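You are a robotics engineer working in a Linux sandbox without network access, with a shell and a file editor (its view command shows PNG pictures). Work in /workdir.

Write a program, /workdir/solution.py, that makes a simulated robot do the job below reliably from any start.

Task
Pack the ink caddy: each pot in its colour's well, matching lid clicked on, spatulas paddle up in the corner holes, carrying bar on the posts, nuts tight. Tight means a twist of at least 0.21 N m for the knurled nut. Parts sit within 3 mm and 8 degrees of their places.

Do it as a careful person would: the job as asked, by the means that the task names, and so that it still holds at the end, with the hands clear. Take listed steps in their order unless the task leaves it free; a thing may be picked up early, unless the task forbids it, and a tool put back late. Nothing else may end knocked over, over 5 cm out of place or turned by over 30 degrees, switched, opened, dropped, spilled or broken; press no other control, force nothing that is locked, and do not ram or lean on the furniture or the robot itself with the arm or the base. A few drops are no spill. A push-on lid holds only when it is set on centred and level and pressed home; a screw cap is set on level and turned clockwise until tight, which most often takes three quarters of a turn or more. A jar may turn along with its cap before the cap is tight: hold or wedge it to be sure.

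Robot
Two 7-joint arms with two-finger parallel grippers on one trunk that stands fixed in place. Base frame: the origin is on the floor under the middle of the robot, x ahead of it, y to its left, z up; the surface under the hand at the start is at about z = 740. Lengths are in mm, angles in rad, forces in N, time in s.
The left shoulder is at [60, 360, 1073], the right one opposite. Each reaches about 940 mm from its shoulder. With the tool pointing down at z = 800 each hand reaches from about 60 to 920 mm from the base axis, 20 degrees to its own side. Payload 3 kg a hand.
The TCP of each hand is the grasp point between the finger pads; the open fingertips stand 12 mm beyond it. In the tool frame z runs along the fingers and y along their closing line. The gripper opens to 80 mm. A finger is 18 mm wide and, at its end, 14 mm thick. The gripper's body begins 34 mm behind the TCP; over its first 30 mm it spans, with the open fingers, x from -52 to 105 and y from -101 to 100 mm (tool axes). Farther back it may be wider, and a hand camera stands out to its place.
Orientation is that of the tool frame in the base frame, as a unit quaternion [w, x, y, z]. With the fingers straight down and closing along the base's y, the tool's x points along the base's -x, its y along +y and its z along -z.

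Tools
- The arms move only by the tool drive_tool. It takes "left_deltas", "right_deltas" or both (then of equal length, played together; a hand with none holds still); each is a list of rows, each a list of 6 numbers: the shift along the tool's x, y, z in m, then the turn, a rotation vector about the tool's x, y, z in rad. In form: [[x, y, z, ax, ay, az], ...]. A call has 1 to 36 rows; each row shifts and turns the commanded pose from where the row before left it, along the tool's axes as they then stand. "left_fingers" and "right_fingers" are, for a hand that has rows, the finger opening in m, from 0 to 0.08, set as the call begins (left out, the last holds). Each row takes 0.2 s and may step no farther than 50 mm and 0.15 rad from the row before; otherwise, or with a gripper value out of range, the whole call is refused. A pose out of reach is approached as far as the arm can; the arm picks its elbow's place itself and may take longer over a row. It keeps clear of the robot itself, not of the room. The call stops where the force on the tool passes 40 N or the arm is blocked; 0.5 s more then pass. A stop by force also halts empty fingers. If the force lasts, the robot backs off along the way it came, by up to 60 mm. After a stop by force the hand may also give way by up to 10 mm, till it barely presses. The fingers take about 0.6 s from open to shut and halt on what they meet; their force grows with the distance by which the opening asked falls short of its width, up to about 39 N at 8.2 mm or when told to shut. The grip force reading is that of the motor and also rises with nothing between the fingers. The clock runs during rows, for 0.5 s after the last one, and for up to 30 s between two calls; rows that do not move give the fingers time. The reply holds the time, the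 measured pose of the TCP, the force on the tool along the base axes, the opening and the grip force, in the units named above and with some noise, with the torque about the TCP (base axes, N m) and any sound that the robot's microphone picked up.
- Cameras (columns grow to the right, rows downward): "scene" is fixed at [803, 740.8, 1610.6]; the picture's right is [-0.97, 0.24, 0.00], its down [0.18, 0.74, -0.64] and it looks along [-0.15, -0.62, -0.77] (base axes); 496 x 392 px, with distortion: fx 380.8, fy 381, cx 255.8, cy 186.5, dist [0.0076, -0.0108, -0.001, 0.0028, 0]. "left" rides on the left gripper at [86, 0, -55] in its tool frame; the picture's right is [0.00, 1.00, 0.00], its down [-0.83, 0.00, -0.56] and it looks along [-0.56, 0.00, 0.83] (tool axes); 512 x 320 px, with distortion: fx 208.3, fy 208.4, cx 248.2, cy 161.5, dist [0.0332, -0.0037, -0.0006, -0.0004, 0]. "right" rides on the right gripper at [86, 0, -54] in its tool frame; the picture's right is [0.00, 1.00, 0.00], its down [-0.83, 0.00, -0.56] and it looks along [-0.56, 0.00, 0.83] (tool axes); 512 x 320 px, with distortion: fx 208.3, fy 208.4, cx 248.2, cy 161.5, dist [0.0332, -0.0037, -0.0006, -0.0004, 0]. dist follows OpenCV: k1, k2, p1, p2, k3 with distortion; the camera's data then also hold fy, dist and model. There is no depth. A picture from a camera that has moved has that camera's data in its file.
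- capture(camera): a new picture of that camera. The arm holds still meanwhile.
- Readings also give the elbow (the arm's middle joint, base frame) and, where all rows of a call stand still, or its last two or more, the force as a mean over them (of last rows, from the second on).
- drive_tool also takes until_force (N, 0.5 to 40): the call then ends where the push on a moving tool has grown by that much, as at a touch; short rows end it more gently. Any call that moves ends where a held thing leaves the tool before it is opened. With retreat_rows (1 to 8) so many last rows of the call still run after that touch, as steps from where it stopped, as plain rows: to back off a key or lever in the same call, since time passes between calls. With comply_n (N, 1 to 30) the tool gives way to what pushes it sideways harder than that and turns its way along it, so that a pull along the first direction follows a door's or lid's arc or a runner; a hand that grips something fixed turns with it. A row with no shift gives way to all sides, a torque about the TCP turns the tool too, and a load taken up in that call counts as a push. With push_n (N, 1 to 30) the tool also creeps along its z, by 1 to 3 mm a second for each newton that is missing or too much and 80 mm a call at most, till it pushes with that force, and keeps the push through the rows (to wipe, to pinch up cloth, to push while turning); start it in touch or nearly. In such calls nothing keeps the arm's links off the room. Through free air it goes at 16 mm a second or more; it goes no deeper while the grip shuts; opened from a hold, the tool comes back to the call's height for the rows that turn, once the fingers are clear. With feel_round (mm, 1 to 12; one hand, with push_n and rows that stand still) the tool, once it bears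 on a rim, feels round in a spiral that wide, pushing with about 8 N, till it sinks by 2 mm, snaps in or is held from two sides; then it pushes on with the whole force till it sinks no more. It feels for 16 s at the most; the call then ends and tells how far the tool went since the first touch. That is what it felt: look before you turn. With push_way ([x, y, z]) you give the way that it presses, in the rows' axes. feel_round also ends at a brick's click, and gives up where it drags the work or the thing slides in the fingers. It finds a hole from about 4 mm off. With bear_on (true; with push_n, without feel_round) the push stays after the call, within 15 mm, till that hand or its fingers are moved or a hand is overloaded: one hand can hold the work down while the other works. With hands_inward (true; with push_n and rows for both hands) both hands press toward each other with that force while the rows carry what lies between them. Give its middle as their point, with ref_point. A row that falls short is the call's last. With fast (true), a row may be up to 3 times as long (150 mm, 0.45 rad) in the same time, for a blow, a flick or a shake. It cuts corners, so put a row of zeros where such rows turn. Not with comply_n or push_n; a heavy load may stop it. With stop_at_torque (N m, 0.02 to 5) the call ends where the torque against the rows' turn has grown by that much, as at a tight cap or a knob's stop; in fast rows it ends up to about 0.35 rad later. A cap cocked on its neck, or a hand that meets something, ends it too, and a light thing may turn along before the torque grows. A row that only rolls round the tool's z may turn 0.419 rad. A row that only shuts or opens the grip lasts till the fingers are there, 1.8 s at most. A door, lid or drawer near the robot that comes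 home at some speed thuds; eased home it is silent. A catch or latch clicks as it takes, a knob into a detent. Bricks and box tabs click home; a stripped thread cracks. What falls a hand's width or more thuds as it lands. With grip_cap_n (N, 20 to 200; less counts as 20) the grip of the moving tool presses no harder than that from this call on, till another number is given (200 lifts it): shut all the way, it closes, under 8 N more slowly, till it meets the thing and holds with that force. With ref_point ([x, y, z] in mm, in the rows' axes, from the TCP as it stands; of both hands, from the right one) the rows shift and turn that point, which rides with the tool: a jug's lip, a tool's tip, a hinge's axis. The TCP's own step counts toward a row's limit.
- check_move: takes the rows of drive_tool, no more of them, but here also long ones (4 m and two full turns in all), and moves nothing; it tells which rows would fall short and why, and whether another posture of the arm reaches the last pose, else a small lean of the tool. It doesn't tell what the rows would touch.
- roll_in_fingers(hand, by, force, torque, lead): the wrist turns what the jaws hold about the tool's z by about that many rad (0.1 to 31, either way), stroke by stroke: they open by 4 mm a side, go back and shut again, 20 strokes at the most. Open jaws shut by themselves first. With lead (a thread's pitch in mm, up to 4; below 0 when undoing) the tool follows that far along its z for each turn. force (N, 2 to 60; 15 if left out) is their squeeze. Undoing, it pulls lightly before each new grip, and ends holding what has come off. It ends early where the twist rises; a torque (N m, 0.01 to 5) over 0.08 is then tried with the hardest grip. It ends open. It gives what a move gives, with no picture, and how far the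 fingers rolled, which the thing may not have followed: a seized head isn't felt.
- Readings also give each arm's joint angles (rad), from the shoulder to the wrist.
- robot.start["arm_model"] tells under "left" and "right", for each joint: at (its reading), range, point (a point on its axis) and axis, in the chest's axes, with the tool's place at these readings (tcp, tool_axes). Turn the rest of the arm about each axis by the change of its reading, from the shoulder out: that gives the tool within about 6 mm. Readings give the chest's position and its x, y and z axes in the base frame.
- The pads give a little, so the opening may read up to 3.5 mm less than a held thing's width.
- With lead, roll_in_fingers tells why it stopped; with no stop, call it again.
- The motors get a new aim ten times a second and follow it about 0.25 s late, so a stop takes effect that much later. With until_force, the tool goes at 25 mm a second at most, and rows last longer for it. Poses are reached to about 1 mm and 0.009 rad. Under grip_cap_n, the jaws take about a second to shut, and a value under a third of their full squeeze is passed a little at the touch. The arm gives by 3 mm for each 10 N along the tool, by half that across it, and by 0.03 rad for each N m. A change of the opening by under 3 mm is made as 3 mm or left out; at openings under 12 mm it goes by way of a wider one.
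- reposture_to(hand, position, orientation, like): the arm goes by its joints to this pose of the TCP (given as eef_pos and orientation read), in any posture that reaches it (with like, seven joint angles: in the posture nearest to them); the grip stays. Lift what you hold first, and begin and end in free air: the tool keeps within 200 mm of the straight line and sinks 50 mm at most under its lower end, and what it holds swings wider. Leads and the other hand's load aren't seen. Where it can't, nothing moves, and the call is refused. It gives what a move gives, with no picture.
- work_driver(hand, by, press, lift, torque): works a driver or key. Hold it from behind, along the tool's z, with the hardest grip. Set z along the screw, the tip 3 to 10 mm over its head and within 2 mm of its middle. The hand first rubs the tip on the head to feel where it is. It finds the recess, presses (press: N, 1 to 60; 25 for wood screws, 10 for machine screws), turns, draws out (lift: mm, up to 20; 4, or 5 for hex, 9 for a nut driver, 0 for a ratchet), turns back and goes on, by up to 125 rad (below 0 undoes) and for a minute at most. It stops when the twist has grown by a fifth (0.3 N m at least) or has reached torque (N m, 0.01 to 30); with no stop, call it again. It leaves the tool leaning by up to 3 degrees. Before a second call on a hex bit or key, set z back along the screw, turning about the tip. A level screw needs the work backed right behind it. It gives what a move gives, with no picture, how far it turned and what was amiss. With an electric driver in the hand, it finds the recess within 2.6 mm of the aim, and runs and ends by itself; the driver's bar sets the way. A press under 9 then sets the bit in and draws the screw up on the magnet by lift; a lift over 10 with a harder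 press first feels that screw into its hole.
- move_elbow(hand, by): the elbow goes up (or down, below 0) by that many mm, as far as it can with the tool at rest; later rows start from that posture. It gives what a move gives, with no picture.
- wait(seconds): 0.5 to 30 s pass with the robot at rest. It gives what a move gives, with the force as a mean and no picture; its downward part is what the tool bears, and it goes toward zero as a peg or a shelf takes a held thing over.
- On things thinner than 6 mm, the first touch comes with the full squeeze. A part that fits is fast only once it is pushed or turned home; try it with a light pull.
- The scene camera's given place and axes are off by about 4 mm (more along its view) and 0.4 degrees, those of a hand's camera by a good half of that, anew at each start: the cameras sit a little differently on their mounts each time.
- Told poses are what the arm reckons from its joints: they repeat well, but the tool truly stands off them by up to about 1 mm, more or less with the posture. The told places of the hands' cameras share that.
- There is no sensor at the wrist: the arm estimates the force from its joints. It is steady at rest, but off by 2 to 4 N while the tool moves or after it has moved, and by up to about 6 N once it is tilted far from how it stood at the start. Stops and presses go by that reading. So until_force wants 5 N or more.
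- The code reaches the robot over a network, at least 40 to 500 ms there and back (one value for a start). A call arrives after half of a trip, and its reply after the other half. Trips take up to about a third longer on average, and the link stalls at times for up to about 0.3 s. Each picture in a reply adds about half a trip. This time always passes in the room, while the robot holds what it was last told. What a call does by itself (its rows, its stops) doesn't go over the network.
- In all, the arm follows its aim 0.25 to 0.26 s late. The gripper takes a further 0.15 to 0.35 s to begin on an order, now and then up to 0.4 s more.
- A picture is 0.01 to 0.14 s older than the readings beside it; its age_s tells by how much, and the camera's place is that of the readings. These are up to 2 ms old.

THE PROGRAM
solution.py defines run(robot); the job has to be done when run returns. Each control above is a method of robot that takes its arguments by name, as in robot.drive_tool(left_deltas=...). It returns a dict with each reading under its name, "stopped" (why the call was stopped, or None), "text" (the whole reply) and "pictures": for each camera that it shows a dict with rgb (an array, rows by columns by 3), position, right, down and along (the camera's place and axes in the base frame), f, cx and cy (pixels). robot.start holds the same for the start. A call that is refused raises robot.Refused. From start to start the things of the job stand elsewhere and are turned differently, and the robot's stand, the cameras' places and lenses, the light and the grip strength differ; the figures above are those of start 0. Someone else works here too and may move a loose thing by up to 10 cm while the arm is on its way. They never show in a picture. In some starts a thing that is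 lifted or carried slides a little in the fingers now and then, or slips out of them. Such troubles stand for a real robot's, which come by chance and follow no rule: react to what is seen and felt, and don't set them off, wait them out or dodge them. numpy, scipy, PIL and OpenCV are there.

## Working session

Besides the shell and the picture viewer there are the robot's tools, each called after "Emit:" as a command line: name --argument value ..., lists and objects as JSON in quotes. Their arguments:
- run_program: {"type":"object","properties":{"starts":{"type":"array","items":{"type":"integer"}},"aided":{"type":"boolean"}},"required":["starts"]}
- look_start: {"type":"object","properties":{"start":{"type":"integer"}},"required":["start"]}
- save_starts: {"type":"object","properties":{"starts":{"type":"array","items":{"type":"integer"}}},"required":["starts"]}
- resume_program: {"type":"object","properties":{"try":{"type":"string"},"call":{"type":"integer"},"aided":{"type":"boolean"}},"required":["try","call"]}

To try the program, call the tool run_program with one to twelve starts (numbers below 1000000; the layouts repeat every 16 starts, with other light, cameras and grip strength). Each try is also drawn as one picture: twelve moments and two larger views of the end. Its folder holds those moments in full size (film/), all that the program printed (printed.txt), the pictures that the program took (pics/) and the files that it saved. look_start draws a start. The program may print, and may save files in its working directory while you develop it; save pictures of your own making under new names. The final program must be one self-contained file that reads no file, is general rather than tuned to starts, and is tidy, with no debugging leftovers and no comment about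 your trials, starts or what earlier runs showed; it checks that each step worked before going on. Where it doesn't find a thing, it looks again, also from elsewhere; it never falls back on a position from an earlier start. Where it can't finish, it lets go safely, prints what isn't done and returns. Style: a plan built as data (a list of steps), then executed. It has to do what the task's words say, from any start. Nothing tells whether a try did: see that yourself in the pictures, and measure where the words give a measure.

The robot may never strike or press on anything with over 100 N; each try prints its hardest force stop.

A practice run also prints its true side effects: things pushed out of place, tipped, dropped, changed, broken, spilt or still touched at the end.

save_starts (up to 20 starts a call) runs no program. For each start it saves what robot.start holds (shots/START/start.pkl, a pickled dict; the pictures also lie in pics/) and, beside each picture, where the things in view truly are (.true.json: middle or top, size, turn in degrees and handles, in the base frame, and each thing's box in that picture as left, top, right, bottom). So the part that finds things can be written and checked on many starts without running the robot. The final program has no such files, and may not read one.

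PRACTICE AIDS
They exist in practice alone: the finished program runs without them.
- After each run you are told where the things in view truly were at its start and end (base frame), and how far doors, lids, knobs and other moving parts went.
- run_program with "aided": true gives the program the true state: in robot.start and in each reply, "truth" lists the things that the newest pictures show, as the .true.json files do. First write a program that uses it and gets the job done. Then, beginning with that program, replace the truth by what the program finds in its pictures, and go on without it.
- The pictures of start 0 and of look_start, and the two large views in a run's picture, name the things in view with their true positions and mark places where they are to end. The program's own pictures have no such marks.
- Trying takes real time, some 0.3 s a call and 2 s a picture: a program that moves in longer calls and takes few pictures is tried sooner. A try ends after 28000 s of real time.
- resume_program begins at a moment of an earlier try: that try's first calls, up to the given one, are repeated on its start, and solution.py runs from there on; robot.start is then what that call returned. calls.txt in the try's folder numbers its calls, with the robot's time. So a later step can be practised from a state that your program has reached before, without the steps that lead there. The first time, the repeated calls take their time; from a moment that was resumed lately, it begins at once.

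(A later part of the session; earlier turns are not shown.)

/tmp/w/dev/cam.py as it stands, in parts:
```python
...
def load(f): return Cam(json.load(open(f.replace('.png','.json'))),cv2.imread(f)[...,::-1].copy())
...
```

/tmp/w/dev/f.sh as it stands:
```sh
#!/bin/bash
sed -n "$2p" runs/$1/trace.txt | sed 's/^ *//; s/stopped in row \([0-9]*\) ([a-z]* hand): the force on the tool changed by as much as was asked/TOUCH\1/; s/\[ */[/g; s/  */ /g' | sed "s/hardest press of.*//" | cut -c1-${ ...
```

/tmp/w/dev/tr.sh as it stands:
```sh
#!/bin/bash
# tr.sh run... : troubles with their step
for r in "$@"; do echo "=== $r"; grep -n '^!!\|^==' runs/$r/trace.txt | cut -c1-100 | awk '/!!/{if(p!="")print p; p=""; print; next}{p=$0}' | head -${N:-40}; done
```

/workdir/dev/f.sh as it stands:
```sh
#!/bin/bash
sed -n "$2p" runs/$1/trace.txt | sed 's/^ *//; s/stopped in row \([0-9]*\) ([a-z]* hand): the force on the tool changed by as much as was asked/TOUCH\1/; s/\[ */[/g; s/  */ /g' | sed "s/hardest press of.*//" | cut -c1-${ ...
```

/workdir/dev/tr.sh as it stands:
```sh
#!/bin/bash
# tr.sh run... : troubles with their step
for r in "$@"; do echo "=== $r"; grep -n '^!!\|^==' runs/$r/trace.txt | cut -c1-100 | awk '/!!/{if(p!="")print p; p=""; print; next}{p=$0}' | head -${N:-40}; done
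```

Emit:
run_program --starts '[131,132,133,134,135,136,137,138,139,140,141,142]'

```text
start 131: the program ran to its end; ended at 1313 s after 485 calls; force stops 1, the hardest at 57 N; side effects: none; picture: runs/015_start131/film.png
truly, at the start (base frame, mm): red ink pot middle [711.0, 335.0, 777.0], turned -90.0 degrees; yellow ink pot middle [506.0, 244.0, 777.0], turned -167.0 degrees; blue ink pot middle [543.0, 311.0, 777.0], turned -90.0 degrees; green ink pot middle [730.0, 434.0, 777.0], turned 56.0 degrees; black ink pot middle [621.0, 335.0, 777.0], turned -90.0 degrees; pink ink pot middle [556.0, 405.0, 777.0], turned 14.0 degrees; pot spatula middle [566.0, 505.0, 810.0], turned -90.0 degrees; pot spatula middle [641.0, 505.0, 810.0], turned -90.0 degrees; pot spatula middle [566.0, -290.0, 810.0], turned -90.0 degrees; pot spatula middle [641.0, -290.0, 810.0], turned -90.0 degrees; carrying bar middle [783.0, 110.0, 765.0], turned -90.0 degrees; red lid middle [501.0, -210.0, 758.0], turned -122.0 degrees; yellow lid middle [706.0, -187.0, 758.0], turned 6.0 degrees; blue lid middle [484.0, -110.0, 758.0], turned 175.0 degrees; green lid middle [621.0, -115.0, 758.0], turned -90.0 degrees; black lid middle [604.0, -217.0, 758.0], turned -123.0 degrees
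truly, at the end (base frame, mm): red ink pot middle [697.0, 184.0, 783.0], turned -107.0 degrees; yellow ink pot middle [696.0, 111.0, 783.0], turned -177.0 degrees; blue ink pot middle [696.0, 37.0, 783.0], turned -90.0 degrees; black ink pot middle [615.0, 111.0, 783.0], turned -99.0 degrees; pink ink pot middle [616.0, 37.0, 783.0], turned -27.0 degrees; pot spatula middle [590.0, 247.0, 816.0], turned -93.0 degrees; pot spatula middle [713.0, 247.0, 816.0], turned -89.0 degrees; pot spatula middle [590.0, -26.0, 816.0], turned -90.0 degrees; pot spatula middle [713.0, -26.0, 816.0], turned -90.0 degrees; carrying bar middle [651.0, 111.0, 849.0], turned -90.0 degrees; red lid middle [697.0, 184.0, 806.0], turned -72.0 degrees; yellow lid middle [696.0, 111.0, 806.0], turned 6.0 degrees; blue lid middle [696.0, 37.0, 806.0], turned 165.0 degrees; green lid middle [617.0, 185.0, 806.0], turned -71.0 degrees; black lid middle [615.0, 111.0, 806.0], turned -103.0 degrees; pink lid middle [616.0, 37.0, 806.0], turned -91.0 degrees
The caddy is packed.
real 1617 cpu 55 troubles 7

start 132: the program ran to its end; ended at 1156 s after 387 calls; force stops 0; side effects: none; picture: runs/015_start132/film.png
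truly, at the start (base frame, mm): red ink pot middle [811.0, 335.0, 777.0], turned -90.0 degrees; yellow ink pot middle [631.0, 335.0, 777.0], turned -90.0 degrees; blue ink pot middle [721.0, 420.0, 777.0], turned -90.0 degrees; green ink pot middle [837.0, 408.0, 777.0], turned 120.0 degrees; black ink pot middle [727.0, 344.0, 777.0], turned 92.0 degrees; pink ink pot middle [581.0, 417.0, 777.0], turned 47.0 degrees; pot spatula middle [666.0, 505.0, 810.0], turned -90.0 degrees; pot spatula middle [741.0, 505.0, 810.0], turned -90.0 degrees; pot spatula middle [666.0, -290.0, 810.0], turned -90.0 degrees; pot spatula middle [741.0, -290.0, 810.0], turned -90.0 degrees; carrying bar middle [883.0, 110.0, 765.0], turned -90.0 degrees; red lid middle [631.0, -203.0, 758.0], turned -90.0 degrees; yellow lid middle [867.0, -218.0, 758.0], turned 50.0 degrees; blue lid middle [631.0, -115.0, 758.0], turned -90.0 degrees; green lid middle [721.0, -115.0, 758.0], turned -90.0 degrees; black lid middle [721.0, -203.0, 758.0], turned -90.0 degrees
truly, at the end (base frame, mm): red ink pot middle [795.0, 185.0, 783.0], turned -59.0 degrees; yellow ink pot middle [795.0, 111.0, 783.0], turned -110.0 degrees; blue ink pot middle [795.0, 35.0, 783.0], turned 120.0 degrees; green ink pot middle [715.0, 185.0, 783.0], turned 101.0 degrees; black ink pot middle [715.0, 111.0, 783.0], turned 82.0 degrees; pink ink pot middle [715.0, 36.0, 783.0], turned 7.0 degrees; pot spatula middle [688.0, 246.0, 816.0], turned -92.0 degrees; pot spatula middle [813.0, 247.0, 816.0], turned -92.0 degrees; pot spatula middle [689.0, -25.0, 816.0], turned -90.0 degrees; pot spatula middle [812.0, -26.0, 816.0], turned -90.0 degrees; carrying bar middle [750.0, 110.0, 849.0], turned -90.0 degrees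; red lid middle [795.0, 185.0, 806.0], turned 0.0 degrees; yellow lid middle [795.0, 111.0, 806.0], turned 129.0 degrees; blue lid middle [795.0, 35.0, 806.0], turned -110.0 degrees; green lid middle [715.0, 185.0, 806.0], turned -60.0 degrees; black lid middle [715.0, 111.0, 806.0], turned 50.0 degrees
The caddy is packed.
real 1451 cpu 40 troubles 0

start 133: the program ran to its end; ended at 1215 s after 424 calls; force stops 0; side effects: none; picture: runs/015_start133/film.png
truly, at the start (base frame, mm): red ink pot middle [712.0, 439.0, 777.0], turned 16.0 degrees; yellow ink pot middle [553.0, 345.0, 777.0], turned -65.0 degrees; blue ink pot middle [621.0, 420.0, 777.0], turned -90.0 degrees; green ink pot middle [779.0, 353.0, 777.0], turned -10.0 degrees; black ink pot middle [621.0, 335.0, 777.0], turned -90.0 degrees; pink ink pot middle [516.0, 242.0, 777.0], turned -4.0 degrees; pot spatula middle [566.0, 505.0, 810.0], turned -90.0 degrees; pot spatula middle [641.0, 505.0, 810.0], turned -90.0 degrees; pot spatula middle [566.0, -290.0, 810.0], turned -90.0 degrees; pot spatula middle [641.0, -290.0, 810.0], turned -90.0 degrees; carrying bar middle [783.0, 110.0, 765.0], turned -90.0 degrees; red lid middle [531.0, -203.0, 758.0], turned -90.0 degrees; yellow lid middle [754.0, -206.0, 758.0], turned -148.0 degrees; blue lid middle [531.0, -115.0, 758.0], turned -90.0 degrees; green lid middle [621.0, -115.0, 758.0], turned -90.0 degrees; black lid middle [621.0, -203.0, 758.0], turned -90.0 degrees
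truly, at the end (base frame, mm): red ink pot middle [695.0, 184.0, 783.0], turned 16.0 degrees; yellow ink pot middle [695.0, 111.0, 783.0], turned -75.0 degrees; blue ink pot middle [695.0, 37.0, 783.0], turned -110.0 degrees; green ink pot middle [615.0, 185.0, 783.0], turned -30.0 degrees; black ink pot middle [614.0, 111.0, 783.0], turned -111.0 degrees; pink ink pot middle [616.0, 37.0, 783.0], turned -7.0 degrees; pot spatula middle [590.0, 246.0, 816.0], turned -92.0 degrees; pot spatula middle [714.0, 246.0, 816.0], turned -92.0 degrees; pot spatula middle [589.0, -25.0, 816.0], turned -90.0 degrees; pot spatula middle [713.0, -25.0, 816.0], turned -89.0 degrees; carrying bar middle [651.0, 111.0, 849.0], turned -90.0 degrees; red lid middle [695.0, 184.0, 806.0], turned -30.0 degrees; yellow lid middle [695.0, 111.0, 806.0], turned -128.0 degrees; blue lid middle [695.0, 37.0, 806.0], turned -90.0 degrees; green lid middle [615.0, 185.0, 806.0], turned -70.0 degrees; black lid middle [614.0, 111.0, 806.0], turned -70.0 degrees
The caddy is packed.
real 1516 cpu 60 troubles 3

start 134: the program ran to its end; ended at 1250 s after 410 calls; force stops 0; side effects: none; picture: runs/015_start134/film.png
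truly, at the start (base frame, mm): red ink pot middle [698.0, 273.0, 777.0], turned 48.0 degrees; yellow ink pot middle [531.0, 235.0, 777.0], turned -90.0 degrees; blue ink pot middle [510.0, 135.0, 777.0], turned 81.0 degrees; green ink pot middle [614.0, 322.0, 777.0], turned -136.0 degrees; black ink pot middle [621.0, 235.0, 777.0], turned -90.0 degrees; pink ink pot middle [531.0, 320.0, 777.0], turned -90.0 degrees; pot spatula middle [566.0, 405.0, 810.0], turned -90.0 degrees; pot spatula middle [641.0, 405.0, 810.0], turned -90.0 degrees; pot spatula middle [566.0, -390.0, 810.0], turned -90.0 degrees; pot spatula middle [641.0, -390.0, 810.0], turned -90.0 degrees; carrying bar middle [783.0, 10.0, 765.0], turned -90.0 degrees; red lid middle [501.0, -303.0, 758.0], turned -120.0 degrees; yellow lid middle [711.0, -303.0, 758.0], turned -90.0 degrees; blue lid middle [500.0, -197.0, 758.0], turned 101.0 degrees; green lid middle [621.0, -215.0, 758.0], turned -90.0 degrees; black lid middle [595.0, -304.0, 758.0], turned 89.0 degrees
truly, at the end (base frame, mm): red ink pot middle [695.0, 84.0, 783.0], turned 48.0 degrees; yellow ink pot middle [695.0, 11.0, 783.0], turned -99.0 degrees; blue ink pot middle [695.0, -62.0, 783.0], turned 84.0 degrees; green ink pot middle [614.0, 84.0, 783.0], turned -146.0 degrees; black ink pot middle [615.0, 12.0, 783.0], turned -109.0 degrees; pink ink pot middle [615.0, -63.0, 783.0], turned -109.0 degrees; pot spatula middle [588.0, 147.0, 816.0], turned -90.0 degrees; pot spatula middle [712.0, 146.0, 816.0], turned -90.0 degrees; pot spatula middle [588.0, -125.0, 816.0], turned -89.0 degrees; pot spatula middle [712.0, -125.0, 816.0], turned -90.0 degrees; carrying bar middle [651.0, 11.0, 849.0], turned -90.0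 degrees; red lid middle [695.0, 84.0, 806.0], turned -71.0 degrees; yellow lid middle [695.0, 11.0, 806.0], turned -60.0 degrees; blue lid middle [695.0, -62.0, 806.0], turned 81.0 degrees; green lid middle [614.0, 84.0, 806.0], turned -70.0 degrees; black lid middle [615.0, 12.0, 806.0], turned 99.0 degrees
The caddy is packed.
real 1506 cpu 43 troubles 2

start 135: the program ran to its end; ended at 1068 s after 389 calls; force stops 0; side effects: none; picture: runs/015_start135/film.png
truly, at the start (base frame, mm): red ink pot middle [691.0, 239.0, 777.0], turned 66.0 degrees; yellow ink pot middle [490.0, 230.0, 777.0], turned -114.0 degrees; blue ink pot middle [736.0, 332.0, 777.0], turned 12.0 degrees; green ink pot middle [615.0, 235.0, 777.0], turned -106.0 degrees; black ink pot middle [779.0, 258.0, 777.0], turned -98.0 degrees; pink ink pot middle [639.0, 320.0, 777.0], turned -5.0 degrees; pot spatula middle [566.0, 405.0, 810.0], turned -90.0 degrees; pot spatula middle [641.0, 405.0, 810.0], turned -90.0 degrees; pot spatula middle [566.0, -390.0, 810.0], turned -90.0 degrees; pot spatula middle [641.0, -390.0, 810.0], turned -90.0 degrees; carrying bar middle [783.0, 10.0, 765.0], turned -90.0 degrees; red lid middle [522.0, -277.0, 758.0], turned -171.0 degrees; yellow lid middle [719.0, -305.0, 758.0], turned 86.0 degrees; blue lid middle [487.0, -193.0, 758.0], turned 161.0 degrees; green lid middle [581.0, -201.0, 758.0], turned 89.0 degrees; black lid middle [604.0, -284.0, 758.0], turned 103.0 degrees
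truly, at the end (base frame, mm): red ink pot middle [696.0, 84.0, 783.0], turned 85.0 degrees; yellow ink pot middle [696.0, 12.0, 783.0], turned -104.0 degrees; blue ink pot middle [696.0, -63.0, 783.0], turned -48.0 degrees; green ink pot middle [615.0, 86.0, 783.0], turned -87.0 degrees; black ink pot middle [616.0, 12.0, 783.0], turned -118.0 degrees; pink ink pot middle [616.0, -63.0, 783.0], turned -65.0 degrees; pot spatula middle [589.0, 147.0, 816.0], turned -90.0 degrees; pot spatula middle [713.0, 147.0, 816.0], turned -90.0 degrees; pot spatula middle [589.0, -125.0, 816.0], turned -91.0 degrees; pot spatula middle [712.0, -124.0, 816.0], turned -89.0 degrees; carrying bar middle [651.0, 10.0, 849.0], turned -90.0 degrees; red lid middle [696.0, 84.0, 806.0], turned -151.0 degrees; yellow lid middle [696.0, 12.0, 806.0], turned 116.0 degrees; blue lid middle [696.0, -63.0, 806.0], turned -159.0 degrees; green lid middle [615.0, 86.0, 806.0], turned 110.0 degrees; black lid middle [616.0, 12.0, 806.0], turned 143.0 degrees
The caddy is packed.
real 1380 cpu 38 troubles 0

start 136: the program ran to its end; ended at 1336 s after 458 calls; force stops 0; side effects: none; picture: runs/015_start136/film.png
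truly, at the start (base frame, mm): red ink pot middle [771.0, 305.0, 777.0], turned 92.0 degrees; yellow ink pot middle [503.0, 210.0, 777.0], turned 6.0 degrees; blue ink pot middle [621.0, 370.0, 777.0], turned -90.0 degrees; green ink pot middle [518.0, 302.0, 777.0], turned -74.0 degrees; black ink pot middle [621.0, 285.0, 777.0], turned -90.0 degrees; pink ink pot middle [554.0, 374.0, 777.0], turned 83.0 degrees; pot spatula middle [566.0, 455.0, 810.0], turned -90.0 degrees; pot spatula middle [641.0, 455.0, 810.0], turned -90.0 degrees; pot spatula middle [566.0, -340.0, 810.0], turned -90.0 degrees; pot spatula middle [641.0, -340.0, 810.0], turned -90.0 degrees; carrying bar middle [783.0, 60.0, 765.0], turned -90.0 degrees; red lid middle [531.0, -253.0, 758.0], turned -90.0 degrees; yellow lid middle [711.0, -253.0, 758.0], turned -90.0 degrees; blue lid middle [531.0, -165.0, 758.0], turned -90.0 degrees; green lid middle [621.0, -165.0, 758.0], turned -90.0 degrees; black lid middle [621.0, -253.0, 758.0], turned -90.0 degrees
truly, at the end (base frame, mm): red ink pot middle [695.0, 133.0, 783.0], turned 111.0 degrees; yellow ink pot middle [696.0, 59.0, 783.0], turned 26.0 degrees; blue ink pot middle [696.0, -14.0, 783.0], turned -132.0 degrees; green ink pot middle [615.0, 133.0, 783.0], turned -83.0 degrees; black ink pot middle [615.0, 60.0, 783.0], turned -111.0 degrees; pink ink pot middle [615.0, -14.0, 783.0], turned 33.0 degrees; pot spatula middle [589.0, 195.0, 816.0], turned -90.0 degrees; pot spatula middle [712.0, 195.0, 816.0], turned -90.0 degrees; pot spatula middle [588.0, -77.0, 816.0], turned -91.0 degrees; pot spatula middle [712.0, -77.0, 816.0], turned -90.0 degrees; carrying bar middle [651.0, 60.0, 849.0], turned -90.0 degrees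; red lid middle [695.0, 133.0, 806.0], turned -30.0 degrees; yellow lid middle [696.0, 59.0, 806.0], turned -69.0 degrees; blue lid middle [696.0, -14.0, 806.0], turned -90.0 degrees; green lid middle [615.0, 133.0, 806.0], turned -70.0 degrees; black lid middle [615.0, 60.0, 806.0], turned -69.0 degrees
The caddy is packed.
real 1664 cpu 64 troubles 5

start 137: the program ran to its end; ended at 1358 s after 468 calls; force stops 0; side effects: none; picture: runs/015_start137/film.png
truly, at the start (base frame, mm): red ink pot middle [747.0, 243.0, 777.0], turned -117.0 degrees; yellow ink pot middle [568.0, 223.0, 777.0], turned -55.0 degrees; blue ink pot middle [671.0, 320.0, 777.0], turned -90.0 degrees; green ink pot middle [774.0, 319.0, 777.0], turned -157.0 degrees; black ink pot middle [671.0, 235.0, 777.0], turned -90.0 degrees; pink ink pot middle [553.0, 332.0, 777.0], turned 66.0 degrees; pot spatula middle [616.0, 405.0, 810.0], turned -90.0 degrees; pot spatula middle [691.0, 405.0, 810.0], turned -90.0 degrees; pot spatula middle [616.0, -390.0, 810.0], turned -90.0 degrees; pot spatula middle [691.0, -390.0, 810.0], turned -90.0 degrees; carrying bar middle [833.0, 10.0, 765.0], turned -90.0 degrees; red lid middle [532.0, -258.0, 758.0], turned -99.0 degrees; yellow lid middle [825.0, -307.0, 758.0], turned -65.0 degrees; blue lid middle [534.0, -169.0, 758.0], turned 167.0 degrees; green lid middle [671.0, -215.0, 758.0], turned -90.0 degrees; black lid middle [671.0, -303.0, 758.0], turned -90.0 degrees
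truly, at the end (base frame, mm): red ink pot middle [746.0, 83.0, 783.0], turned -149.0 degrees; yellow ink pot middle [746.0, 10.0, 783.0], turned -96.0 degrees; blue ink pot middle [746.0, -63.0, 783.0], turned 119.0 degrees; green ink pot middle [665.0, 85.0, 783.0], turned -162.0 degrees; black ink pot middle [666.0, 10.0, 783.0], turned -111.0 degrees; pink ink pot middle [666.0, -63.0, 783.0], turned 35.0 degrees; pot spatula middle [640.0, 147.0, 816.0], turned -91.0 degrees; pot spatula middle [764.0, 146.0, 816.0], turned -90.0 degrees; pot spatula middle [638.0, -126.0, 816.0], turned -90.0 degrees; pot spatula middle [762.0, -125.0, 816.0], turned -90.0 degrees; carrying bar middle [702.0, 10.0, 849.0], turned -90.0 degrees; red lid middle [746.0, 83.0, 806.0], turned -139.0 degrees; yellow lid middle [746.0, 10.0, 806.0], turned -37.0 degrees; blue lid middle [746.0, -63.0, 806.0], turned 177.0 degrees; green lid middle [665.0, 85.0, 806.0], turned -70.0 degrees; black lid middle [666.0, 10.0, 806.0], turned -70.0 degrees
The caddy is packed.
real 1719 cpu 114 troubles 4

start 138: the program ran to its end; ended at 1229 s after 406 calls; force stops 0; side effects: none; picture: runs/015_start138/film.png
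truly, at the start (base frame, mm): red ink pot middle [868.0, 402.0, 777.0], turned 67.0 degrees; yellow ink pot middle [607.0, 327.0, 777.0], turned -83.0 degrees; blue ink pot middle [721.0, 470.0, 777.0], turned -90.0 degrees; green ink pot middle [811.0, 470.0, 777.0], turned -90.0 degrees; black ink pot middle [703.0, 400.0, 777.0], turned 135.0 degrees; pink ink pot middle [594.0, 474.0, 777.0], turned 75.0 degrees; pot spatula middle [666.0, 555.0, 810.0], turned -90.0 degrees; pot spatula middle [741.0, 555.0, 810.0], turned -90.0 degrees; pot spatula middle [666.0, -240.0, 810.0], turned -90.0 degrees; pot spatula middle [741.0, -240.0, 810.0], turned -90.0 degrees; carrying bar middle [883.0, 160.0, 765.0], turned -90.0 degrees; red lid middle [615.0, -143.0, 758.0], turned -33.0 degrees; yellow lid middle [811.0, -153.0, 758.0], turned -90.0 degrees; blue lid middle [606.0, -43.0, 758.0], turned -139.0 degrees; green lid middle [721.0, -65.0, 758.0], turned -90.0 degrees; black lid middle [721.0, -153.0, 758.0], turned -90.0 degrees
truly, at the end (base frame, mm): red ink pot middle [795.0, 233.0, 783.0], turned 108.0 degrees; yellow ink pot middle [795.0, 160.0, 783.0], turned -93.0 degrees; blue ink pot middle [795.0, 86.0, 783.0], turned -130.0 degrees; black ink pot middle [715.0, 160.0, 783.0], turned 115.0 degrees; pink ink pot middle [715.0, 87.0, 783.0], turned 35.0 degrees; pot spatula middle [689.0, 296.0, 816.0], turned -90.0 degrees; pot spatula middle [813.0, 296.0, 816.0], turned -91.0 degrees; pot spatula middle [689.0, 25.0, 816.0], turned -90.0 degrees; pot spatula middle [812.0, 24.0, 816.0], turned 89.0 degrees; carrying bar middle [750.0, 159.0, 849.0], turned -90.0 degrees; red lid middle [795.0, 233.0, 806.0], turned -3.0 degrees;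 yellow lid middle [795.0, 160.0, 806.0], turned -111.0 degrees; blue lid middle [795.0, 86.0, 806.0], turned -139.0 degrees; green lid middle [715.0, 233.0, 806.0], turned -70.0 degrees; black lid middle [715.0, 160.0, 806.0], turned -81.0 degrees; pink lid middle [715.0, 87.0, 806.0], turned -60.0 degrees
The caddy is packed.
real 1586 cpu 41 troubles 0

start 139: the program ran to its end; ended at 1216 s after 470 calls; force stops 0; side effects: none; picture: runs/015_start139/film.png
truly, at the start (base frame, mm): red ink pot middle [801.0, 351.0, 777.0], turned -159.0 degrees; yellow ink pot middle [572.0, 284.0, 777.0], turned 100.0 degrees; blue ink pot middle [693.0, 406.0, 777.0], turned 39.0 degrees; green ink pot middle [778.0, 433.0, 777.0], turned 164.0 degrees; black ink pot middle [671.0, 335.0, 777.0], turned -90.0 degrees; pink ink pot middle [549.0, 406.0, 777.0], turned 130.0 degrees; pot spatula middle [616.0, 505.0, 810.0], turned -90.0 degrees; pot spatula middle [691.0, 505.0, 810.0], turned -90.0 degrees; pot spatula middle [616.0, -290.0, 810.0], turned -90.0 degrees; pot spatula middle [691.0, -290.0, 810.0], turned -90.0 degrees; carrying bar middle [833.0, 110.0, 765.0], turned -90.0 degrees; red lid middle [581.0, -203.0, 758.0], turned -90.0 degrees; yellow lid middle [804.0, -216.0, 758.0], turned 120.0 degrees; blue lid middle [557.0, -93.0, 758.0], turned 126.0 degrees; green lid middle [671.0, -115.0, 758.0], turned -90.0 degrees; black lid middle [661.0, -213.0, 758.0], turned 149.0 degrees
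truly, at the end (base frame, mm): red ink pot middle [746.0, 185.0, 783.0], turned 150.0 degrees; yellow ink pot middle [745.0, 111.0, 783.0], turned 90.0 degrees; blue ink pot middle [745.0, 36.0, 783.0], turned 8.0 degrees; green ink pot middle [666.0, 185.0, 783.0], turned 154.0 degrees; black ink pot middle [665.0, 111.0, 783.0], turned -110.0 degrees; pink ink pot middle [665.0, 36.0, 783.0], turned 110.0 degrees; pot spatula middle [640.0, 246.0, 816.0], turned -90.0 degrees; pot spatula middle [763.0, 246.0, 816.0], turned -90.0 degrees; pot spatula middle [639.0, -26.0, 816.0], turned -90.0 degrees; pot spatula middle [763.0, -26.0, 816.0], turned -90.0 degrees; carrying bar middle [702.0, 110.0, 849.0], turned -90.0 degrees; red lid middle [746.0, 185.0, 806.0], turned -120.0 degrees; yellow lid middle [745.0, 111.0, 806.0], turned -133.0 degrees; blue lid middle [745.0, 36.0, 806.0], turned 18.0 degrees; green lid middle [666.0, 185.0, 806.0], turned -70.0 degrees; black lid middle [665.0, 111.0, 806.0], turned 169.0 degrees
The caddy is packed.
real 1625 cpu 90 troubles 4

start 140: the program ran to its end; ended at 1304 s after 435 calls; force stops 0; side effects: none; picture: runs/015_start140/film.png
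truly, at the start (base frame, mm): red ink pot middle [721.0, 333.0, 777.0], turned -86.0 degrees; yellow ink pot middle [506.0, 325.0, 777.0], turned 3.0 degrees; blue ink pot middle [728.0, 413.0, 777.0], turned -54.0 degrees; green ink pot middle [499.0, 246.0, 777.0], turned -61.0 degrees; black ink pot middle [617.0, 364.0, 777.0], turned -120.0 degrees; pink ink pot middle [531.0, 420.0, 777.0], turned -90.0 degrees; pot spatula middle [566.0, 505.0, 810.0], turned -90.0 degrees; pot spatula middle [641.0, 505.0, 810.0], turned -90.0 degrees; pot spatula middle [566.0, -290.0, 810.0], turned -90.0 degrees; pot spatula middle [641.0, -290.0, 810.0], turned -90.0 degrees; carrying bar middle [783.0, 110.0, 765.0], turned -90.0 degrees; red lid middle [484.0, -199.0, 758.0], turned -56.0 degrees; yellow lid middle [711.0, -203.0, 758.0], turned -90.0 degrees; blue lid middle [531.0, -115.0, 758.0], turned -90.0 degrees; green lid middle [621.0, -115.0, 758.0], turned -90.0 degrees; black lid middle [621.0, -203.0, 758.0], turned -90.0 degrees
truly, at the end (base frame, mm): red ink pot middle [696.0, 183.0, 783.0], turned -56.0 degrees; yellow ink pot middle [696.0, 111.0, 783.0], turned -16.0 degrees; blue ink pot middle [696.0, 36.0, 783.0], turned -85.0 degrees; green ink pot middle [617.0, 185.0, 783.0], turned -62.0 degrees; black ink pot middle [617.0, 111.0, 783.0], turned -140.0 degrees; pink ink pot middle [616.0, 37.0, 783.0], turned -140.0 degrees; pot spatula middle [590.0, 246.0, 816.0], turned -89.0 degrees; pot spatula middle [713.0, 247.0, 816.0], turned -90.0 degrees; pot spatula middle [590.0, -26.0, 816.0], turned -91.0 degrees; pot spatula middle [713.0, -26.0, 816.0], turned -90.0 degrees; carrying bar middle [652.0, 110.0, 849.0], turned -90.0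 degrees; red lid middle [696.0, 183.0, 806.0], turned -16.0 degrees; yellow lid middle [696.0, 111.0, 806.0], turned -70.0 degrees; blue lid middle [696.0, 36.0, 806.0], turned -100.0 degrees; green lid middle [617.0, 185.0, 806.0], turned -80.0 degrees; black lid middle [617.0, 111.0, 806.0], turned -70.0 degrees
The caddy is packed.
real 1617 cpu 61 troubles 4

start 141: the program ran to its end; ended at 1119 s after 385 calls; force stops 0; side effects: none; picture: runs/015_start141/film.png
truly, at the start (base frame, mm): red ink pot middle [751.0, 289.0, 777.0], turned 56.0 degrees; yellow ink pot middle [568.0, 349.0, 777.0], turned 61.0 degrees; blue ink pot middle [685.0, 388.0, 777.0], turned -69.0 degrees; green ink pot middle [803.0, 375.0, 777.0], turned 109.0 degrees; black ink pot middle [671.0, 285.0, 777.0], turned -90.0 degrees; pink ink pot middle [537.0, 206.0, 777.0], turned 155.0 degrees; pot spatula middle [616.0, 455.0, 810.0], turned -90.0 degrees; pot spatula middle [691.0, 455.0, 810.0], turned -90.0 degrees; pot spatula middle [616.0, -340.0, 810.0], turned -90.0 degrees; pot spatula middle [691.0, -340.0, 810.0], turned -90.0 degrees; carrying bar middle [833.0, 60.0, 765.0], turned -90.0 degrees; red lid middle [554.0, -260.0, 758.0], turned 156.0 degrees; yellow lid middle [761.0, -253.0, 758.0], turned -90.0 degrees; blue lid middle [547.0, -173.0, 758.0], turned 95.0 degrees; green lid middle [671.0, -165.0, 758.0], turned -90.0 degrees; black lid middle [671.0, -253.0, 758.0], turned -90.0 degrees
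truly, at the end (base frame, mm): red ink pot middle [745.0, 134.0, 783.0], turned 37.0 degrees; yellow ink pot middle [746.0, 60.0, 783.0], turned 44.0 degrees; blue ink pot middle [746.0, -12.0, 783.0], turned -119.0 degrees; green ink pot middle [666.0, 135.0, 783.0], turned 100.0 degrees; black ink pot middle [665.0, 62.0, 783.0], turned -100.0 degrees; pink ink pot middle [666.0, -12.0, 783.0], turned 145.0 degrees; pot spatula middle [639.0, 196.0, 816.0], turned -90.0 degrees; pot spatula middle [763.0, 197.0, 816.0], turned -90.0 degrees; pot spatula middle [639.0, -76.0, 816.0], turned -90.0 degrees; pot spatula middle [763.0, -76.0, 816.0], turned -90.0 degrees; carrying bar middle [701.0, 61.0, 849.0], turned -90.0 degrees; red lid middle [745.0, 134.0, 806.0], turned -153.0 degrees; yellow lid middle [746.0, 60.0, 806.0], turned -57.0 degrees; blue lid middle [746.0, -12.0, 806.0], turned 85.0 degrees; green lid middle [666.0, 135.0, 806.0], turned -70.0 degrees; black lid middle [665.0, 62.0, 806.0], turned -70.0 degrees
The caddy is packed.
real 1472 cpu 39 troubles 0

start 142: the program ran to its end; ended at 1196 s after 401 calls; force stops 0; side effects: none; picture: runs/015_start142/film.png
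truly, at the start (base frame, mm): red ink pot middle [761.0, 385.0, 777.0], turned -90.0 degrees; yellow ink pot middle [549.0, 319.0, 777.0], turned 154.0 degrees; blue ink pot middle [671.0, 470.0, 777.0], turned -90.0 degrees; green ink pot middle [744.0, 485.0, 777.0], turned 138.0 degrees; black ink pot middle [649.0, 398.0, 777.0], turned 20.0 degrees; pink ink pot middle [543.0, 443.0, 777.0], turned -179.0 degrees; pot spatula middle [616.0, 555.0, 810.0], turned -90.0 degrees; pot spatula middle [691.0, 555.0, 810.0], turned -90.0 degrees; pot spatula middle [616.0, -240.0, 810.0], turned -90.0 degrees; pot spatula middle [691.0, -240.0, 810.0], turned -90.0 degrees; carrying bar middle [833.0, 160.0, 765.0], turned -90.0 degrees; red lid middle [531.0, -132.0, 758.0], turned -93.0 degrees; yellow lid middle [765.0, -165.0, 758.0], turned 108.0 degrees; blue lid middle [559.0, -27.0, 758.0], turned -132.0 degrees; green lid middle [671.0, -65.0, 758.0], turned -90.0 degrees; black lid middle [671.0, -153.0, 758.0], turned -90.0 degrees
truly, at the end (base frame, mm): red ink pot middle [745.0, 234.0, 783.0], turned -171.0 degrees; yellow ink pot middle [745.0, 160.0, 783.0], turned 115.0 degrees; blue ink pot middle [745.0, 85.0, 783.0], turned -111.0 degrees; green ink pot middle [665.0, 235.0, 783.0], turned 128.0 degrees; black ink pot middle [665.0, 160.0, 783.0], turned 0.0 degrees; pink ink pot middle [664.0, 87.0, 783.0], turned 151.0 degrees; pot spatula middle [640.0, 297.0, 816.0], turned -90.0 degrees; pot spatula middle [763.0, 297.0, 816.0], turned -90.0 degrees; pot spatula middle [638.0, 25.0, 816.0], turned -90.0 degrees; pot spatula middle [762.0, 24.0, 816.0], turned -90.0 degrees; carrying bar middle [701.0, 160.0, 849.0], turned -90.0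 degrees; red lid middle [745.0, 234.0, 806.0], turned -83.0 degrees; yellow lid middle [745.0, 160.0, 806.0], turned 148.0 degrees; blue lid middle [745.0, 85.0, 806.0], turned -152.0 degrees; green lid middle [665.0, 235.0, 806.0], turned -40.0 degrees; black lid middle [665.0, 160.0, 806.0], turned -70.0 degrees
The caddy is packed.
real 1496 cpu 54 troubles 0
```

```bash
cd /workdir && cp -r src src_015 && dev/tr.sh runs/015* 2>/dev/null | head -0; for r in runs/015*; do dev/tr.sh $(basename $r); done | cut -c1-110; grep -n "force on the tool passed" runs/015_start131/trace.txt | cut -c1-220; ls runs/015_start131/film | head -20
```

```text
=== 015_start131
58:== seat carrying bar [783.3 110.0 760.1 y-0.1 t0.1]
80:!! TROUBLE the left arm was stopped: stopped in row 6 (left hand): the arm was blocked (arm near 
208:== seat green pot [731.1 434.5 752.2 y0.0 t0.0]
223:!! TROUBLE the left arm was stopped: stopped in row 18 (left hand): the force on the tool passed
247:== seat green pot [416.7 203.1 740.0 y0.0 t0.0]
254:!! LOST green pot [416.7 203.1 740.0 y0.0 t0.0]
285:!! TROUBLE the left arm was stopped: stopped in row 1 (left hand): the held thing left the tool;
288:!! LOST green pot [421.3 279.7 766.7 y80.0 t0.0]
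294:== seat red pot [713.7 334.7 752.6 y0.0 t0.0]
325:!! TROUBLE the left arm was stopped: stopped in row 7 (left hand): the held thing left the tool;
328:!! LOST red pot [780.3 230.2 783.9 y83.8 t0.3]
=== 015_start132
=== 015_start133
114:== seat pink pot [515.2 243.3 752.6 y0.0 t0.0]
130:!! TROUBLE the left arm was stopped: stopped in row 10 (left hand): the held thing left the tool
133:!! LOST pink pot [575.3 46.2 791.0 y-16.8 t0.2]
544:== seat spatula [640.9 504.7 752.0 y-1.4 t0.1]
552:!! LOST spatula [566.4 505.2 752.0 y-3.3 t0.1]
=== 015_start134
111:== seat blue pot [508.6 136.3 752.2 y0.0 t0.0]
127:!! TROUBLE the left arm was stopped: stopped in row 4 (left hand): the held thing left the tool;
130:!! LOST blue pot [513.3 44.7 787.0 y-62.5 t0.2]
=== 015_start135
=== 015_start136
84:== seat blue pot [620.1 370.5 751.8 y0.0 t0.0]
99:!! TROUBLE the left arm was stopped: stopped in row 3 (left hand): the held thing left the tool; 
102:!! LOST blue pot [621.0 371.5 808.5 y9.9 t0.2]
497:== seat spatula [640.5 -340.1 752.0 y1.3 t0.1]
510:!! TROUBLE the right arm was stopped: stopped in row 3 (right hand): the held thing left the too
513:!! LOST spatula [640.3 -339.5 784.4 y0.1 t0.1]
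680:== screw_on nut [453.6 82.0 739.9 y0.0 t0.0]
687:!! LOST nut [453.6 82.0 739.9 y0.0 t0.0]
=== 015_start137
224:== seat green pot [773.6 318.7 751.8 y0.0 t0.0]
238:!! TROUBLE the left arm was stopped: stopped in row 6 (left hand): the held thing left the tool;
241:!! LOST green pot [656.7 248.9 790.5 y-156.3 t0.5]
539:== seat spatula [691.5 404.0 752.2 y-1.6 t0.0]
554:!! TROUBLE the left arm was stopped: stopped in row 1 (left hand): the held thing left the tool;
557:!! LOST spatula [696.3 400.4 784.0 y1.9 t0.1]
=== 015_start138
=== 015_start139
381:== click_on pink lid [771.3 -128.2 751.9 y0.0 t0.0]
395:!! TROUBLE the right arm was stopped: stopped in row 7 (right hand): the held thing left the too
398:!! LOST pink lid [620.2 -104.5 778.8 y39.3 t0.0]
455:== click_on blue lid [557.2 -92.7 751.7 y0.0 t0.0]
470:!! TROUBLE the right arm was stopped: stopped in row 1 (right hand): the held thing left the too
473:!! LOST blue lid [559.4 -91.1 791.9 y-60.0 t0.0]
=== 015_start140
225:== seat red pot [721.7 333.2 752.3 y0.0 t0.0]
239:!! TROUBLE the left arm was stopped: stopped in row 10 (left hand): the held thing left the tool
242:!! LOST red pot [718.0 183.3 789.9 y-87.1 t0.5]
487:== seat spatula [565.6 -291.2 751.9 y-0.5 t0.0]
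501:!! TROUBLE the right arm was stopped: stopped in row 1 (right hand): the held thing left the too
504:!! LOST spatula [563.2 -285.9 783.8 y1.1 t0.1]
=== 015_start141
=== 015_start142
222:    #120 t260 l n19 [537.1 179.7 831.1 y53.5 t0.6] F[-1.5, 0.2, -0.4] o47.1  stopped in row 18 (left hand): the force on the tool passed its limit at 57 N (the readings are from after the stop); the commanded pose is
223:!! TROUBLE the left arm was stopped: stopped in row 18 (left hand): the force on the tool passed its limit at 57 N (the readings are from after the stop); the commanded pose is now the measured one
00_0s.png
01_43s.png
02_99s.png
03_146s.png
04_210s.png
05_294s.png
06_414s.png
07_570s.png
08_786s.png
09_945s.png
10_1131s.png
11_1313s.png
```

View /workdir/runs/015_start131/film.png

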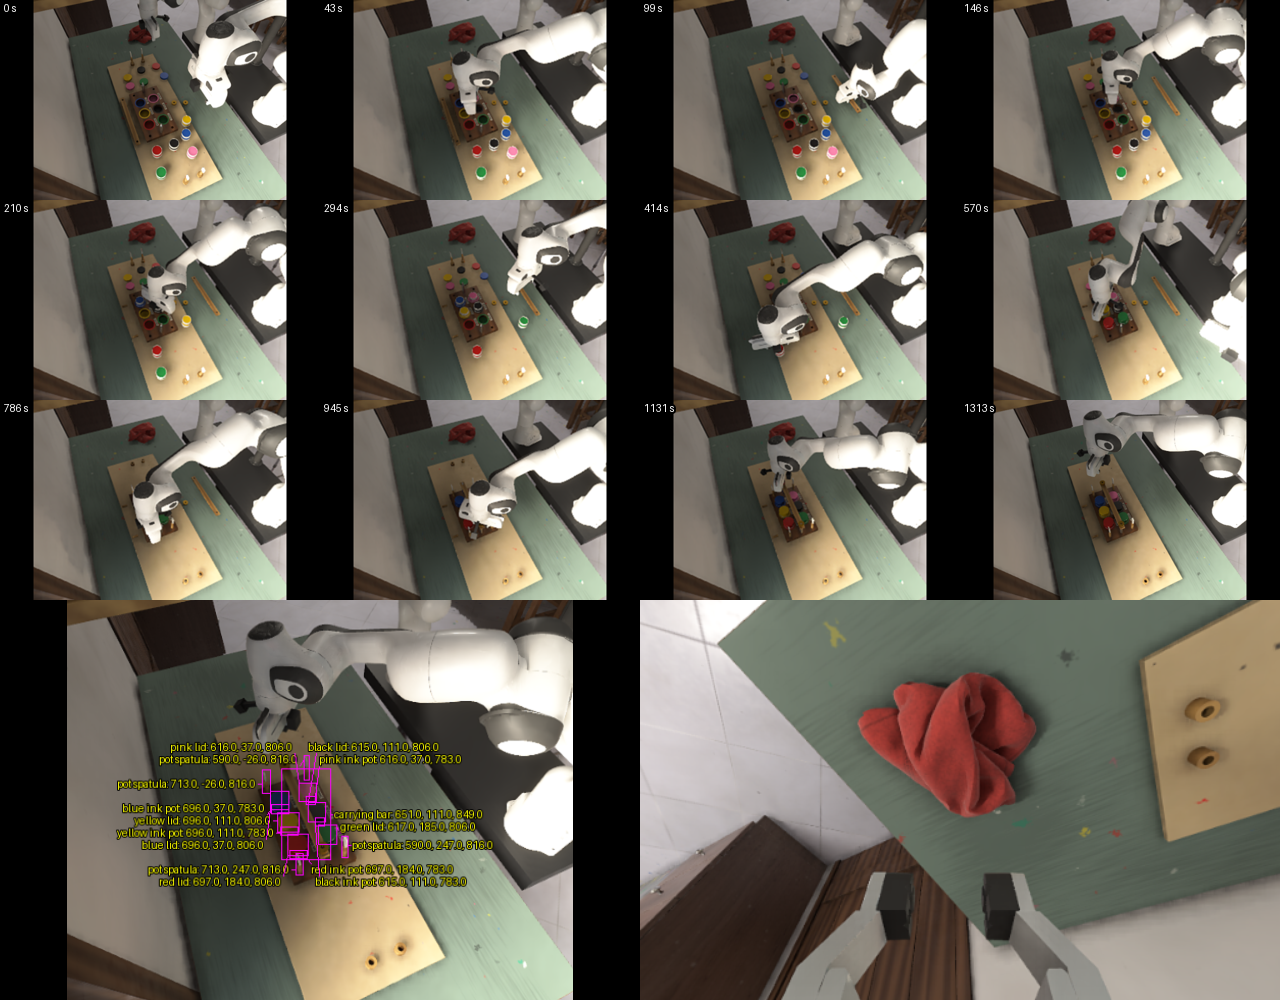

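```bash
cd /workdir && dev/f.sh 015_start131 68,84 330; echo; dev/f.sh 015_start131 208,260 200; cat > dev/joints.py <<'E'
import sys,pickle,numpy as np
np.set_printoptions(precision=2,suppress=True,linewidth=200)
log=pickle.load(open(f'runs/{sys.argv[1]}/log.pkl','rb')); h=sys.argv[2]
print([j['range'] if isinstance(j,dict) else j for j in [log[0][2]['arm_model'][h]['range']]])
for i in eval(sys.argv[3]):
    n,kw,r=log[i]
    if n!='capture': print(i,round(r['t'],1),len(kw.get(h+'_deltas',[])),np.array(r[h+'_joint angles']),r[h+'_eef_pos'],r[h+'_elbow'])
E
python3 dev/joints.py 015_start131 left "list(range(36,48))+list(range(112,126))"
```

```text
#36 t94 l n1 [783.3 171.8 774.2 y-90.3 t0.0] F[-1.2, 0.5, 0.3] o23.1 n=60 fingers=0 
set_down [311.2 112.8 740.0 y-0.1 t0.0]
#37 t95 l n3 [783.4 171.8 805.5 y-90.3 t0.1] F[0.3, 0.3, -1.4] o23.1 
#38 t99 l n19 [311.6 175.2 781.1 y-90.3 t0.2] F[-1.2, -1.9, -0.4] o23.1 
#39 t101 l n3 [312.2 175.0 765.8 y-90.6 t0.2] F[-0.3, 0.4, -1.0] o23.1 force=12 
#40 capture left
grip carrying bar d[-0.2 0.6 -0. ] r[-0.2 2.8 0.2] foot[-61.7 0.4 17.4] s 0.33 0.65 0.66 0.48 52
#41 t102 l n1 [310.9 175.3 766.0 y-90.1 t2.9] F[-0.6, 1.5, -0.5] o23.1 
#42 t104 l n8 [311.2 175.4 754.1 y-90.2 t2.9] F[-2.0, 0.2, -0.3] o23.1 force=7 TOUCH6
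inserted d[-0. -0.2 -0.2]
#43 t106 l n1 [311.2 175.4 754.1 y-90.2 t2.9] F[-1.9, 0.1, -0.2] o33.2 fingers=0.033 
#44 t108 l n7 [310.8 173.9 794.2 y-90.2 t2.9] F[-0.3, -0.4, -1.1] o33.2 stopped in row 6 (left hand): the arm was blocked (arm near the robot's body); the commanded pose is now the measured one
!! TROUBLE the left arm was stopped: stopped in row 6 (left hand): the arm was blocked (arm near the robot's body); the commanded pose is now the measured one
recover
#45 t109 l n1 [311.3 174.1 794.0 y-90.2 t2.9] F[-1.1, 0.0, -1.2] o33.2 
#46 t110 l n1 [311.3 174.1 794.0 y-90.2 t2.9] F[-1.1, 0.0, -1.3] o38.3 fingers=0.0382 
#47 t113 l n7 [311.5 173.7 912.2 y-90.2 t2.9] F[0.0, 0.2, -0.2] o38.3 

== seat green pot [731.1 434.5 752.2 y0.0 t0.0]
hunt []
hunted []
#113 t245 l n12 [731.2 434.5 911.2 y69.8 t0.4] F[-1.7, 0.9, 0.2] o68.9 fingers=0.069 
#114 t248 l n7 [731.2 434.6 858.9 y70.2 t0.3] F[0.5, 0.8, 0.4] o68.9 force=12 
#115 capture left
measure green pot [730.6 434.2 752.1 y0.0 t0.0] d[-0.6 -0.2 -0. ] s0.64 n144
measure spatula [639.5 508.6 751.7 y-2.0 t0.1] d[-1.8 3.4 -0.3] s0.56 n112
pick green pot left cost 0.2 (0, 0, 41) (70, 0, 0) [730.6 434.2 793.1 y70.0 t0.0]
#116 t250 l n1 [730.7 434.5 843.1 y70.0 t0.4] F[-0.1, 1.1, -0.5] o57.0 fingers=0.057 
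#117 t254 l n15 [730.8 433.9 792.7 y70.0 t0.1] F[-1.1, -0.9, 0.2] o57.0 force=7 
#118 t255 l n1 [730.8 433.9 792.8 y70.0 t0.1] F[-1.1, -1.0, 0.4] o47.5 n=60 fingers=0 
set_down [-36.0 74.0 6.0 y0.0 t0.0]
#119 t256 l n1 [730.5 434.0 806.0 y70.0 t0.3] F[-0.1, -1.1, -2.8] o47.5 
#120 t260 l n19 [537.1 179.7 831.1 y53.5 t0.6] F[-1.5, 0.2, -0.4] o47.1 stopped in row 18 (left hand): the force on the tool passed its limit at 57 N (the readings are from after the stop); the comman
!! TROUBLE the left arm was stopped: stopped in row 18 (left hand): the force on the tool passed its limit at 57 N (the readings are from after the stop); the commanded pose is now the measured one
recover
#121 t261 l n1 [537.1 179.8 831.1 y53.5 t0.6] F[-0.8, 0.0, -1.4] o47.1 
set_down [416.4 202.5 740.0 y-0.1 t0.0]
#122 t264 l n1 [537.1 179.9 831.1 y53.5 t0.6] F[-0.7, 0.0, -1.4] o47.1 
#123 t266 l n6 [415.8 203.1 807.1 y60.0 t0.3] F[-0.4, 0.5, -0.7] o47.1 
#124 t267 l n3 [416.7 201.7 795.0 y59.9 t0.3] F[-3.5, 1.3, 9.7] o47.3 force=12 
#125 capture left
grip green pot d[-8.1 0.2 13.9] r[-0. -0.1 -0.3] foot[-8.5 0.1 54.8] s 0.12 0.40 0.64 0.36 117
#126 t268 l n1 [411.4 195.4 804.1 y59.3 t0.3] F[0.6, 1.1, -0.8] o47.3 
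#127 t269 l n1 [412.6 194.6 807.5 y59.9 t0.2] F[0.0, 1.1, -2.3] o47.3 
#128 capture left
grip green pot d[-0.2 0. 0.2] r[-0. 0.1 -0.1] foot[-8.7 0.2 55. ] s 0.66 0.68 0.56 0.68 125
#129 t271 l n1 [411.8 196.1 807.0 y59.4 t0.3] F[-0.5, 0.0, -2.6] o47.3 
#130 t273 l n8 [412.2 196.0 794.8 y59.4 t0.3] F[-1.1, 0.3, -0.5] o47.3 force=7 TOUCH7
inserted d[-0. 1. -0.3]
#131 t274 l n1 [412.2 196.0 794.8 y59.4 t0.3] F[-1.4, 0.0, -0.7] o57.2 fingers=0.057 
#132 t276 l n7 [412.0 195.8 859.8 y59.4 t0.3] F[-0.9, -0.2, 0.3] o57.2 
#133 capture left
measure green pot [416.7 203.1 740.0 y0.0 t0.0] d[0.3 0.6 -0. ] s0.70 n144
confirmed
#134 t280 l n16 [650.9 111.8 977.6 y-23.0 t5.8] F[-1.2, -1.0, -0.7] o80.1 fingers=0.08 
#135 capture left
caddy True [651.6 109.8 752.1 y0.0 t0.0] s0.67 n616
== seat green pot [416.7 203.1 740.0 y0.0 t0.0]
hunt []
hunted []
#136 t283 l n7 [415.4 202.2 911.6 y-19.9 t0.2] F[0.0, -0.6, -1.1] o69.1 fingers=0.069 
#137 t286 l n8 [417.0 204.6 846.7 y-19.9 t0.4] F[0.5, 0.1, 0.7] o69.1 force=12 
#138 capture left
measure green pot [409.7 202.1 740.0 y0.0 t0.0] d[-7. -1. 0.] s0.11 n142
!! LOST green pot [416.7 203.1 740.0 y0.0 t0.0]
hunt ['green pot']
#139 t290 l n12 [416.8 204.1 992.1 y31.2 t6.1] F[-0.7, 0.0, -0.5] o80.1 fingers=0.08 
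#140 capture left
#141 t294 l n14 [417.2 203.7 992.5 y-68.9 t6.3] F[-1.6, 0.8, -0.1] o80.1 fingers=0.08 
#142 capture left
#143 t298 l n14 [416.5 203.4 992.0 y-168.5 t5.8] F[-0.6, 0.7, -0.5] o80.1 fingers=0.08 
[[[-2.86234, 2.86234], [-1.72788, 1.72788], [-2.86234, 2.86234], [0.10472, 3.03687], [-2.86234, 2.86234], [-0.57596, 3.12414], [-3.64774, 2.07694]]]
36 93.5 1 [-0.15  1.15  0.62  1.21 -0.69  0.98 -1.02] [783.3, 171.8, 774.2] [379.2, 360.9, 1141.2]
37 94.9 3 [-0.17  1.09  0.63  1.24 -0.67  1.02 -1.02] [783.4, 171.8, 805.5] [375.3, 363.0, 1160.0]
38 99.4 19 [-0.24  0.26  0.6   2.85 -1.09  0.16 -0.14] [311.6, 175.2, 781.1] [213.1, 349.9, 1361.1]
39 100.8 3 [-0.15  0.33  0.48  2.8  -1.27  0.15 -0.  ] [312.2, 175.0, 765.8] [236.1, 349.0, 1347.9]
41 102.2 1 [-0.16  0.34  0.45  2.8  -1.34  0.1   0.03] [310.9, 175.3, 766.0] [240.2, 351.9, 1346.1]
42 104.2 8 [-0.11  0.4   0.39  2.75 -1.48  0.1   0.16] [311.2, 175.4, 754.1] [255.1, 350.1, 1334.9]
43 105.5 1 [-0.11  0.4   0.39  2.75 -1.48  0.1   0.16] [311.2, 175.4, 754.1] [255.2, 348.9, 1335.0]
44 107.9 7 [-0.31  0.19  0.68  2.92 -0.85  0.09 -0.36] [310.8, 173.9, 794.2] [193.1, 348.0, 1371.0]
45 108.8 1 [-0.31  0.19  0.68  2.92 -0.85  0.09 -0.36] [311.3, 174.1, 794.0] [193.1, 348.0, 1371.0]
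46 110.1 1 [-0.31  0.19  0.68  2.92 -0.85  0.09 -0.36] [311.3, 174.1, 794.0] [193.1, 348.0, 1371.0]
47 112.7 7 [-1.76  0.63  2.18  2.96 -0.75  0.71 -0.45] [311.5, 173.7, 912.2] [98.2, 519.0, 1355.9]
113 245.3 12 [ 0.08  0.57 -0.22  1.69  0.16  0.9   1.01] [731.2, 434.5, 911.2] [299.8, 358.9, 1294.9]
114 248.2 7 [ 0.08  0.66 -0.21  1.7   0.17  0.8   1.01] [731.2, 434.6, 858.9] [316.9, 357.0, 1273.9]
116 249.9 1 [ 0.07  0.68 -0.2   1.71  0.19  0.77  1.  ] [730.7, 434.5, 843.1] [322.0, 358.1, 1268.1]
117 253.6 15 [ 0.06  0.78 -0.19  1.68  0.2   0.7   0.99] [730.8, 433.9, 792.7] [340.0, 359.1, 1241.0]
118 255.2 1 [ 0.06  0.78 -0.19  1.68  0.2   0.7   0.99] [730.8, 433.9, 792.8] [340.0, 359.1, 1241.0]
119 256.4 1 [ 0.07  0.75 -0.19  1.69  0.2   0.72  0.99] [730.5, 434.0, 806.0] [335.9, 358.0, 1248.1]
120 260.5 19 [ 0.48  0.33 -0.12  2.35  0.08  0.47  1.24] [537.1, 179.7, 831.1] [223.2, 284.9, 1346.0]
121 261.4 1 [ 0.48  0.33 -0.12  2.35  0.08  0.47  1.24] [537.1, 179.8, 831.1] [223.2, 284.9, 1346.0]
122 263.6 1 [ 0.48  0.33 -0.12  2.35  0.08  0.47  1.24] [537.1, 179.9, 831.1] [223.2, 284.9, 1346.0]
123 265.5 6 [ 0.56  0.17 -0.12  2.74  0.09  0.23  1.4 ] [415.8, 203.1, 807.1] [180.2, 297.0, 1369.9]
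124 266.9 3 [ 0.55  0.22 -0.11  2.73  0.11  0.2   1.38] [416.7, 201.7, 795.0] [192.1, 289.0, 1363.1]
```

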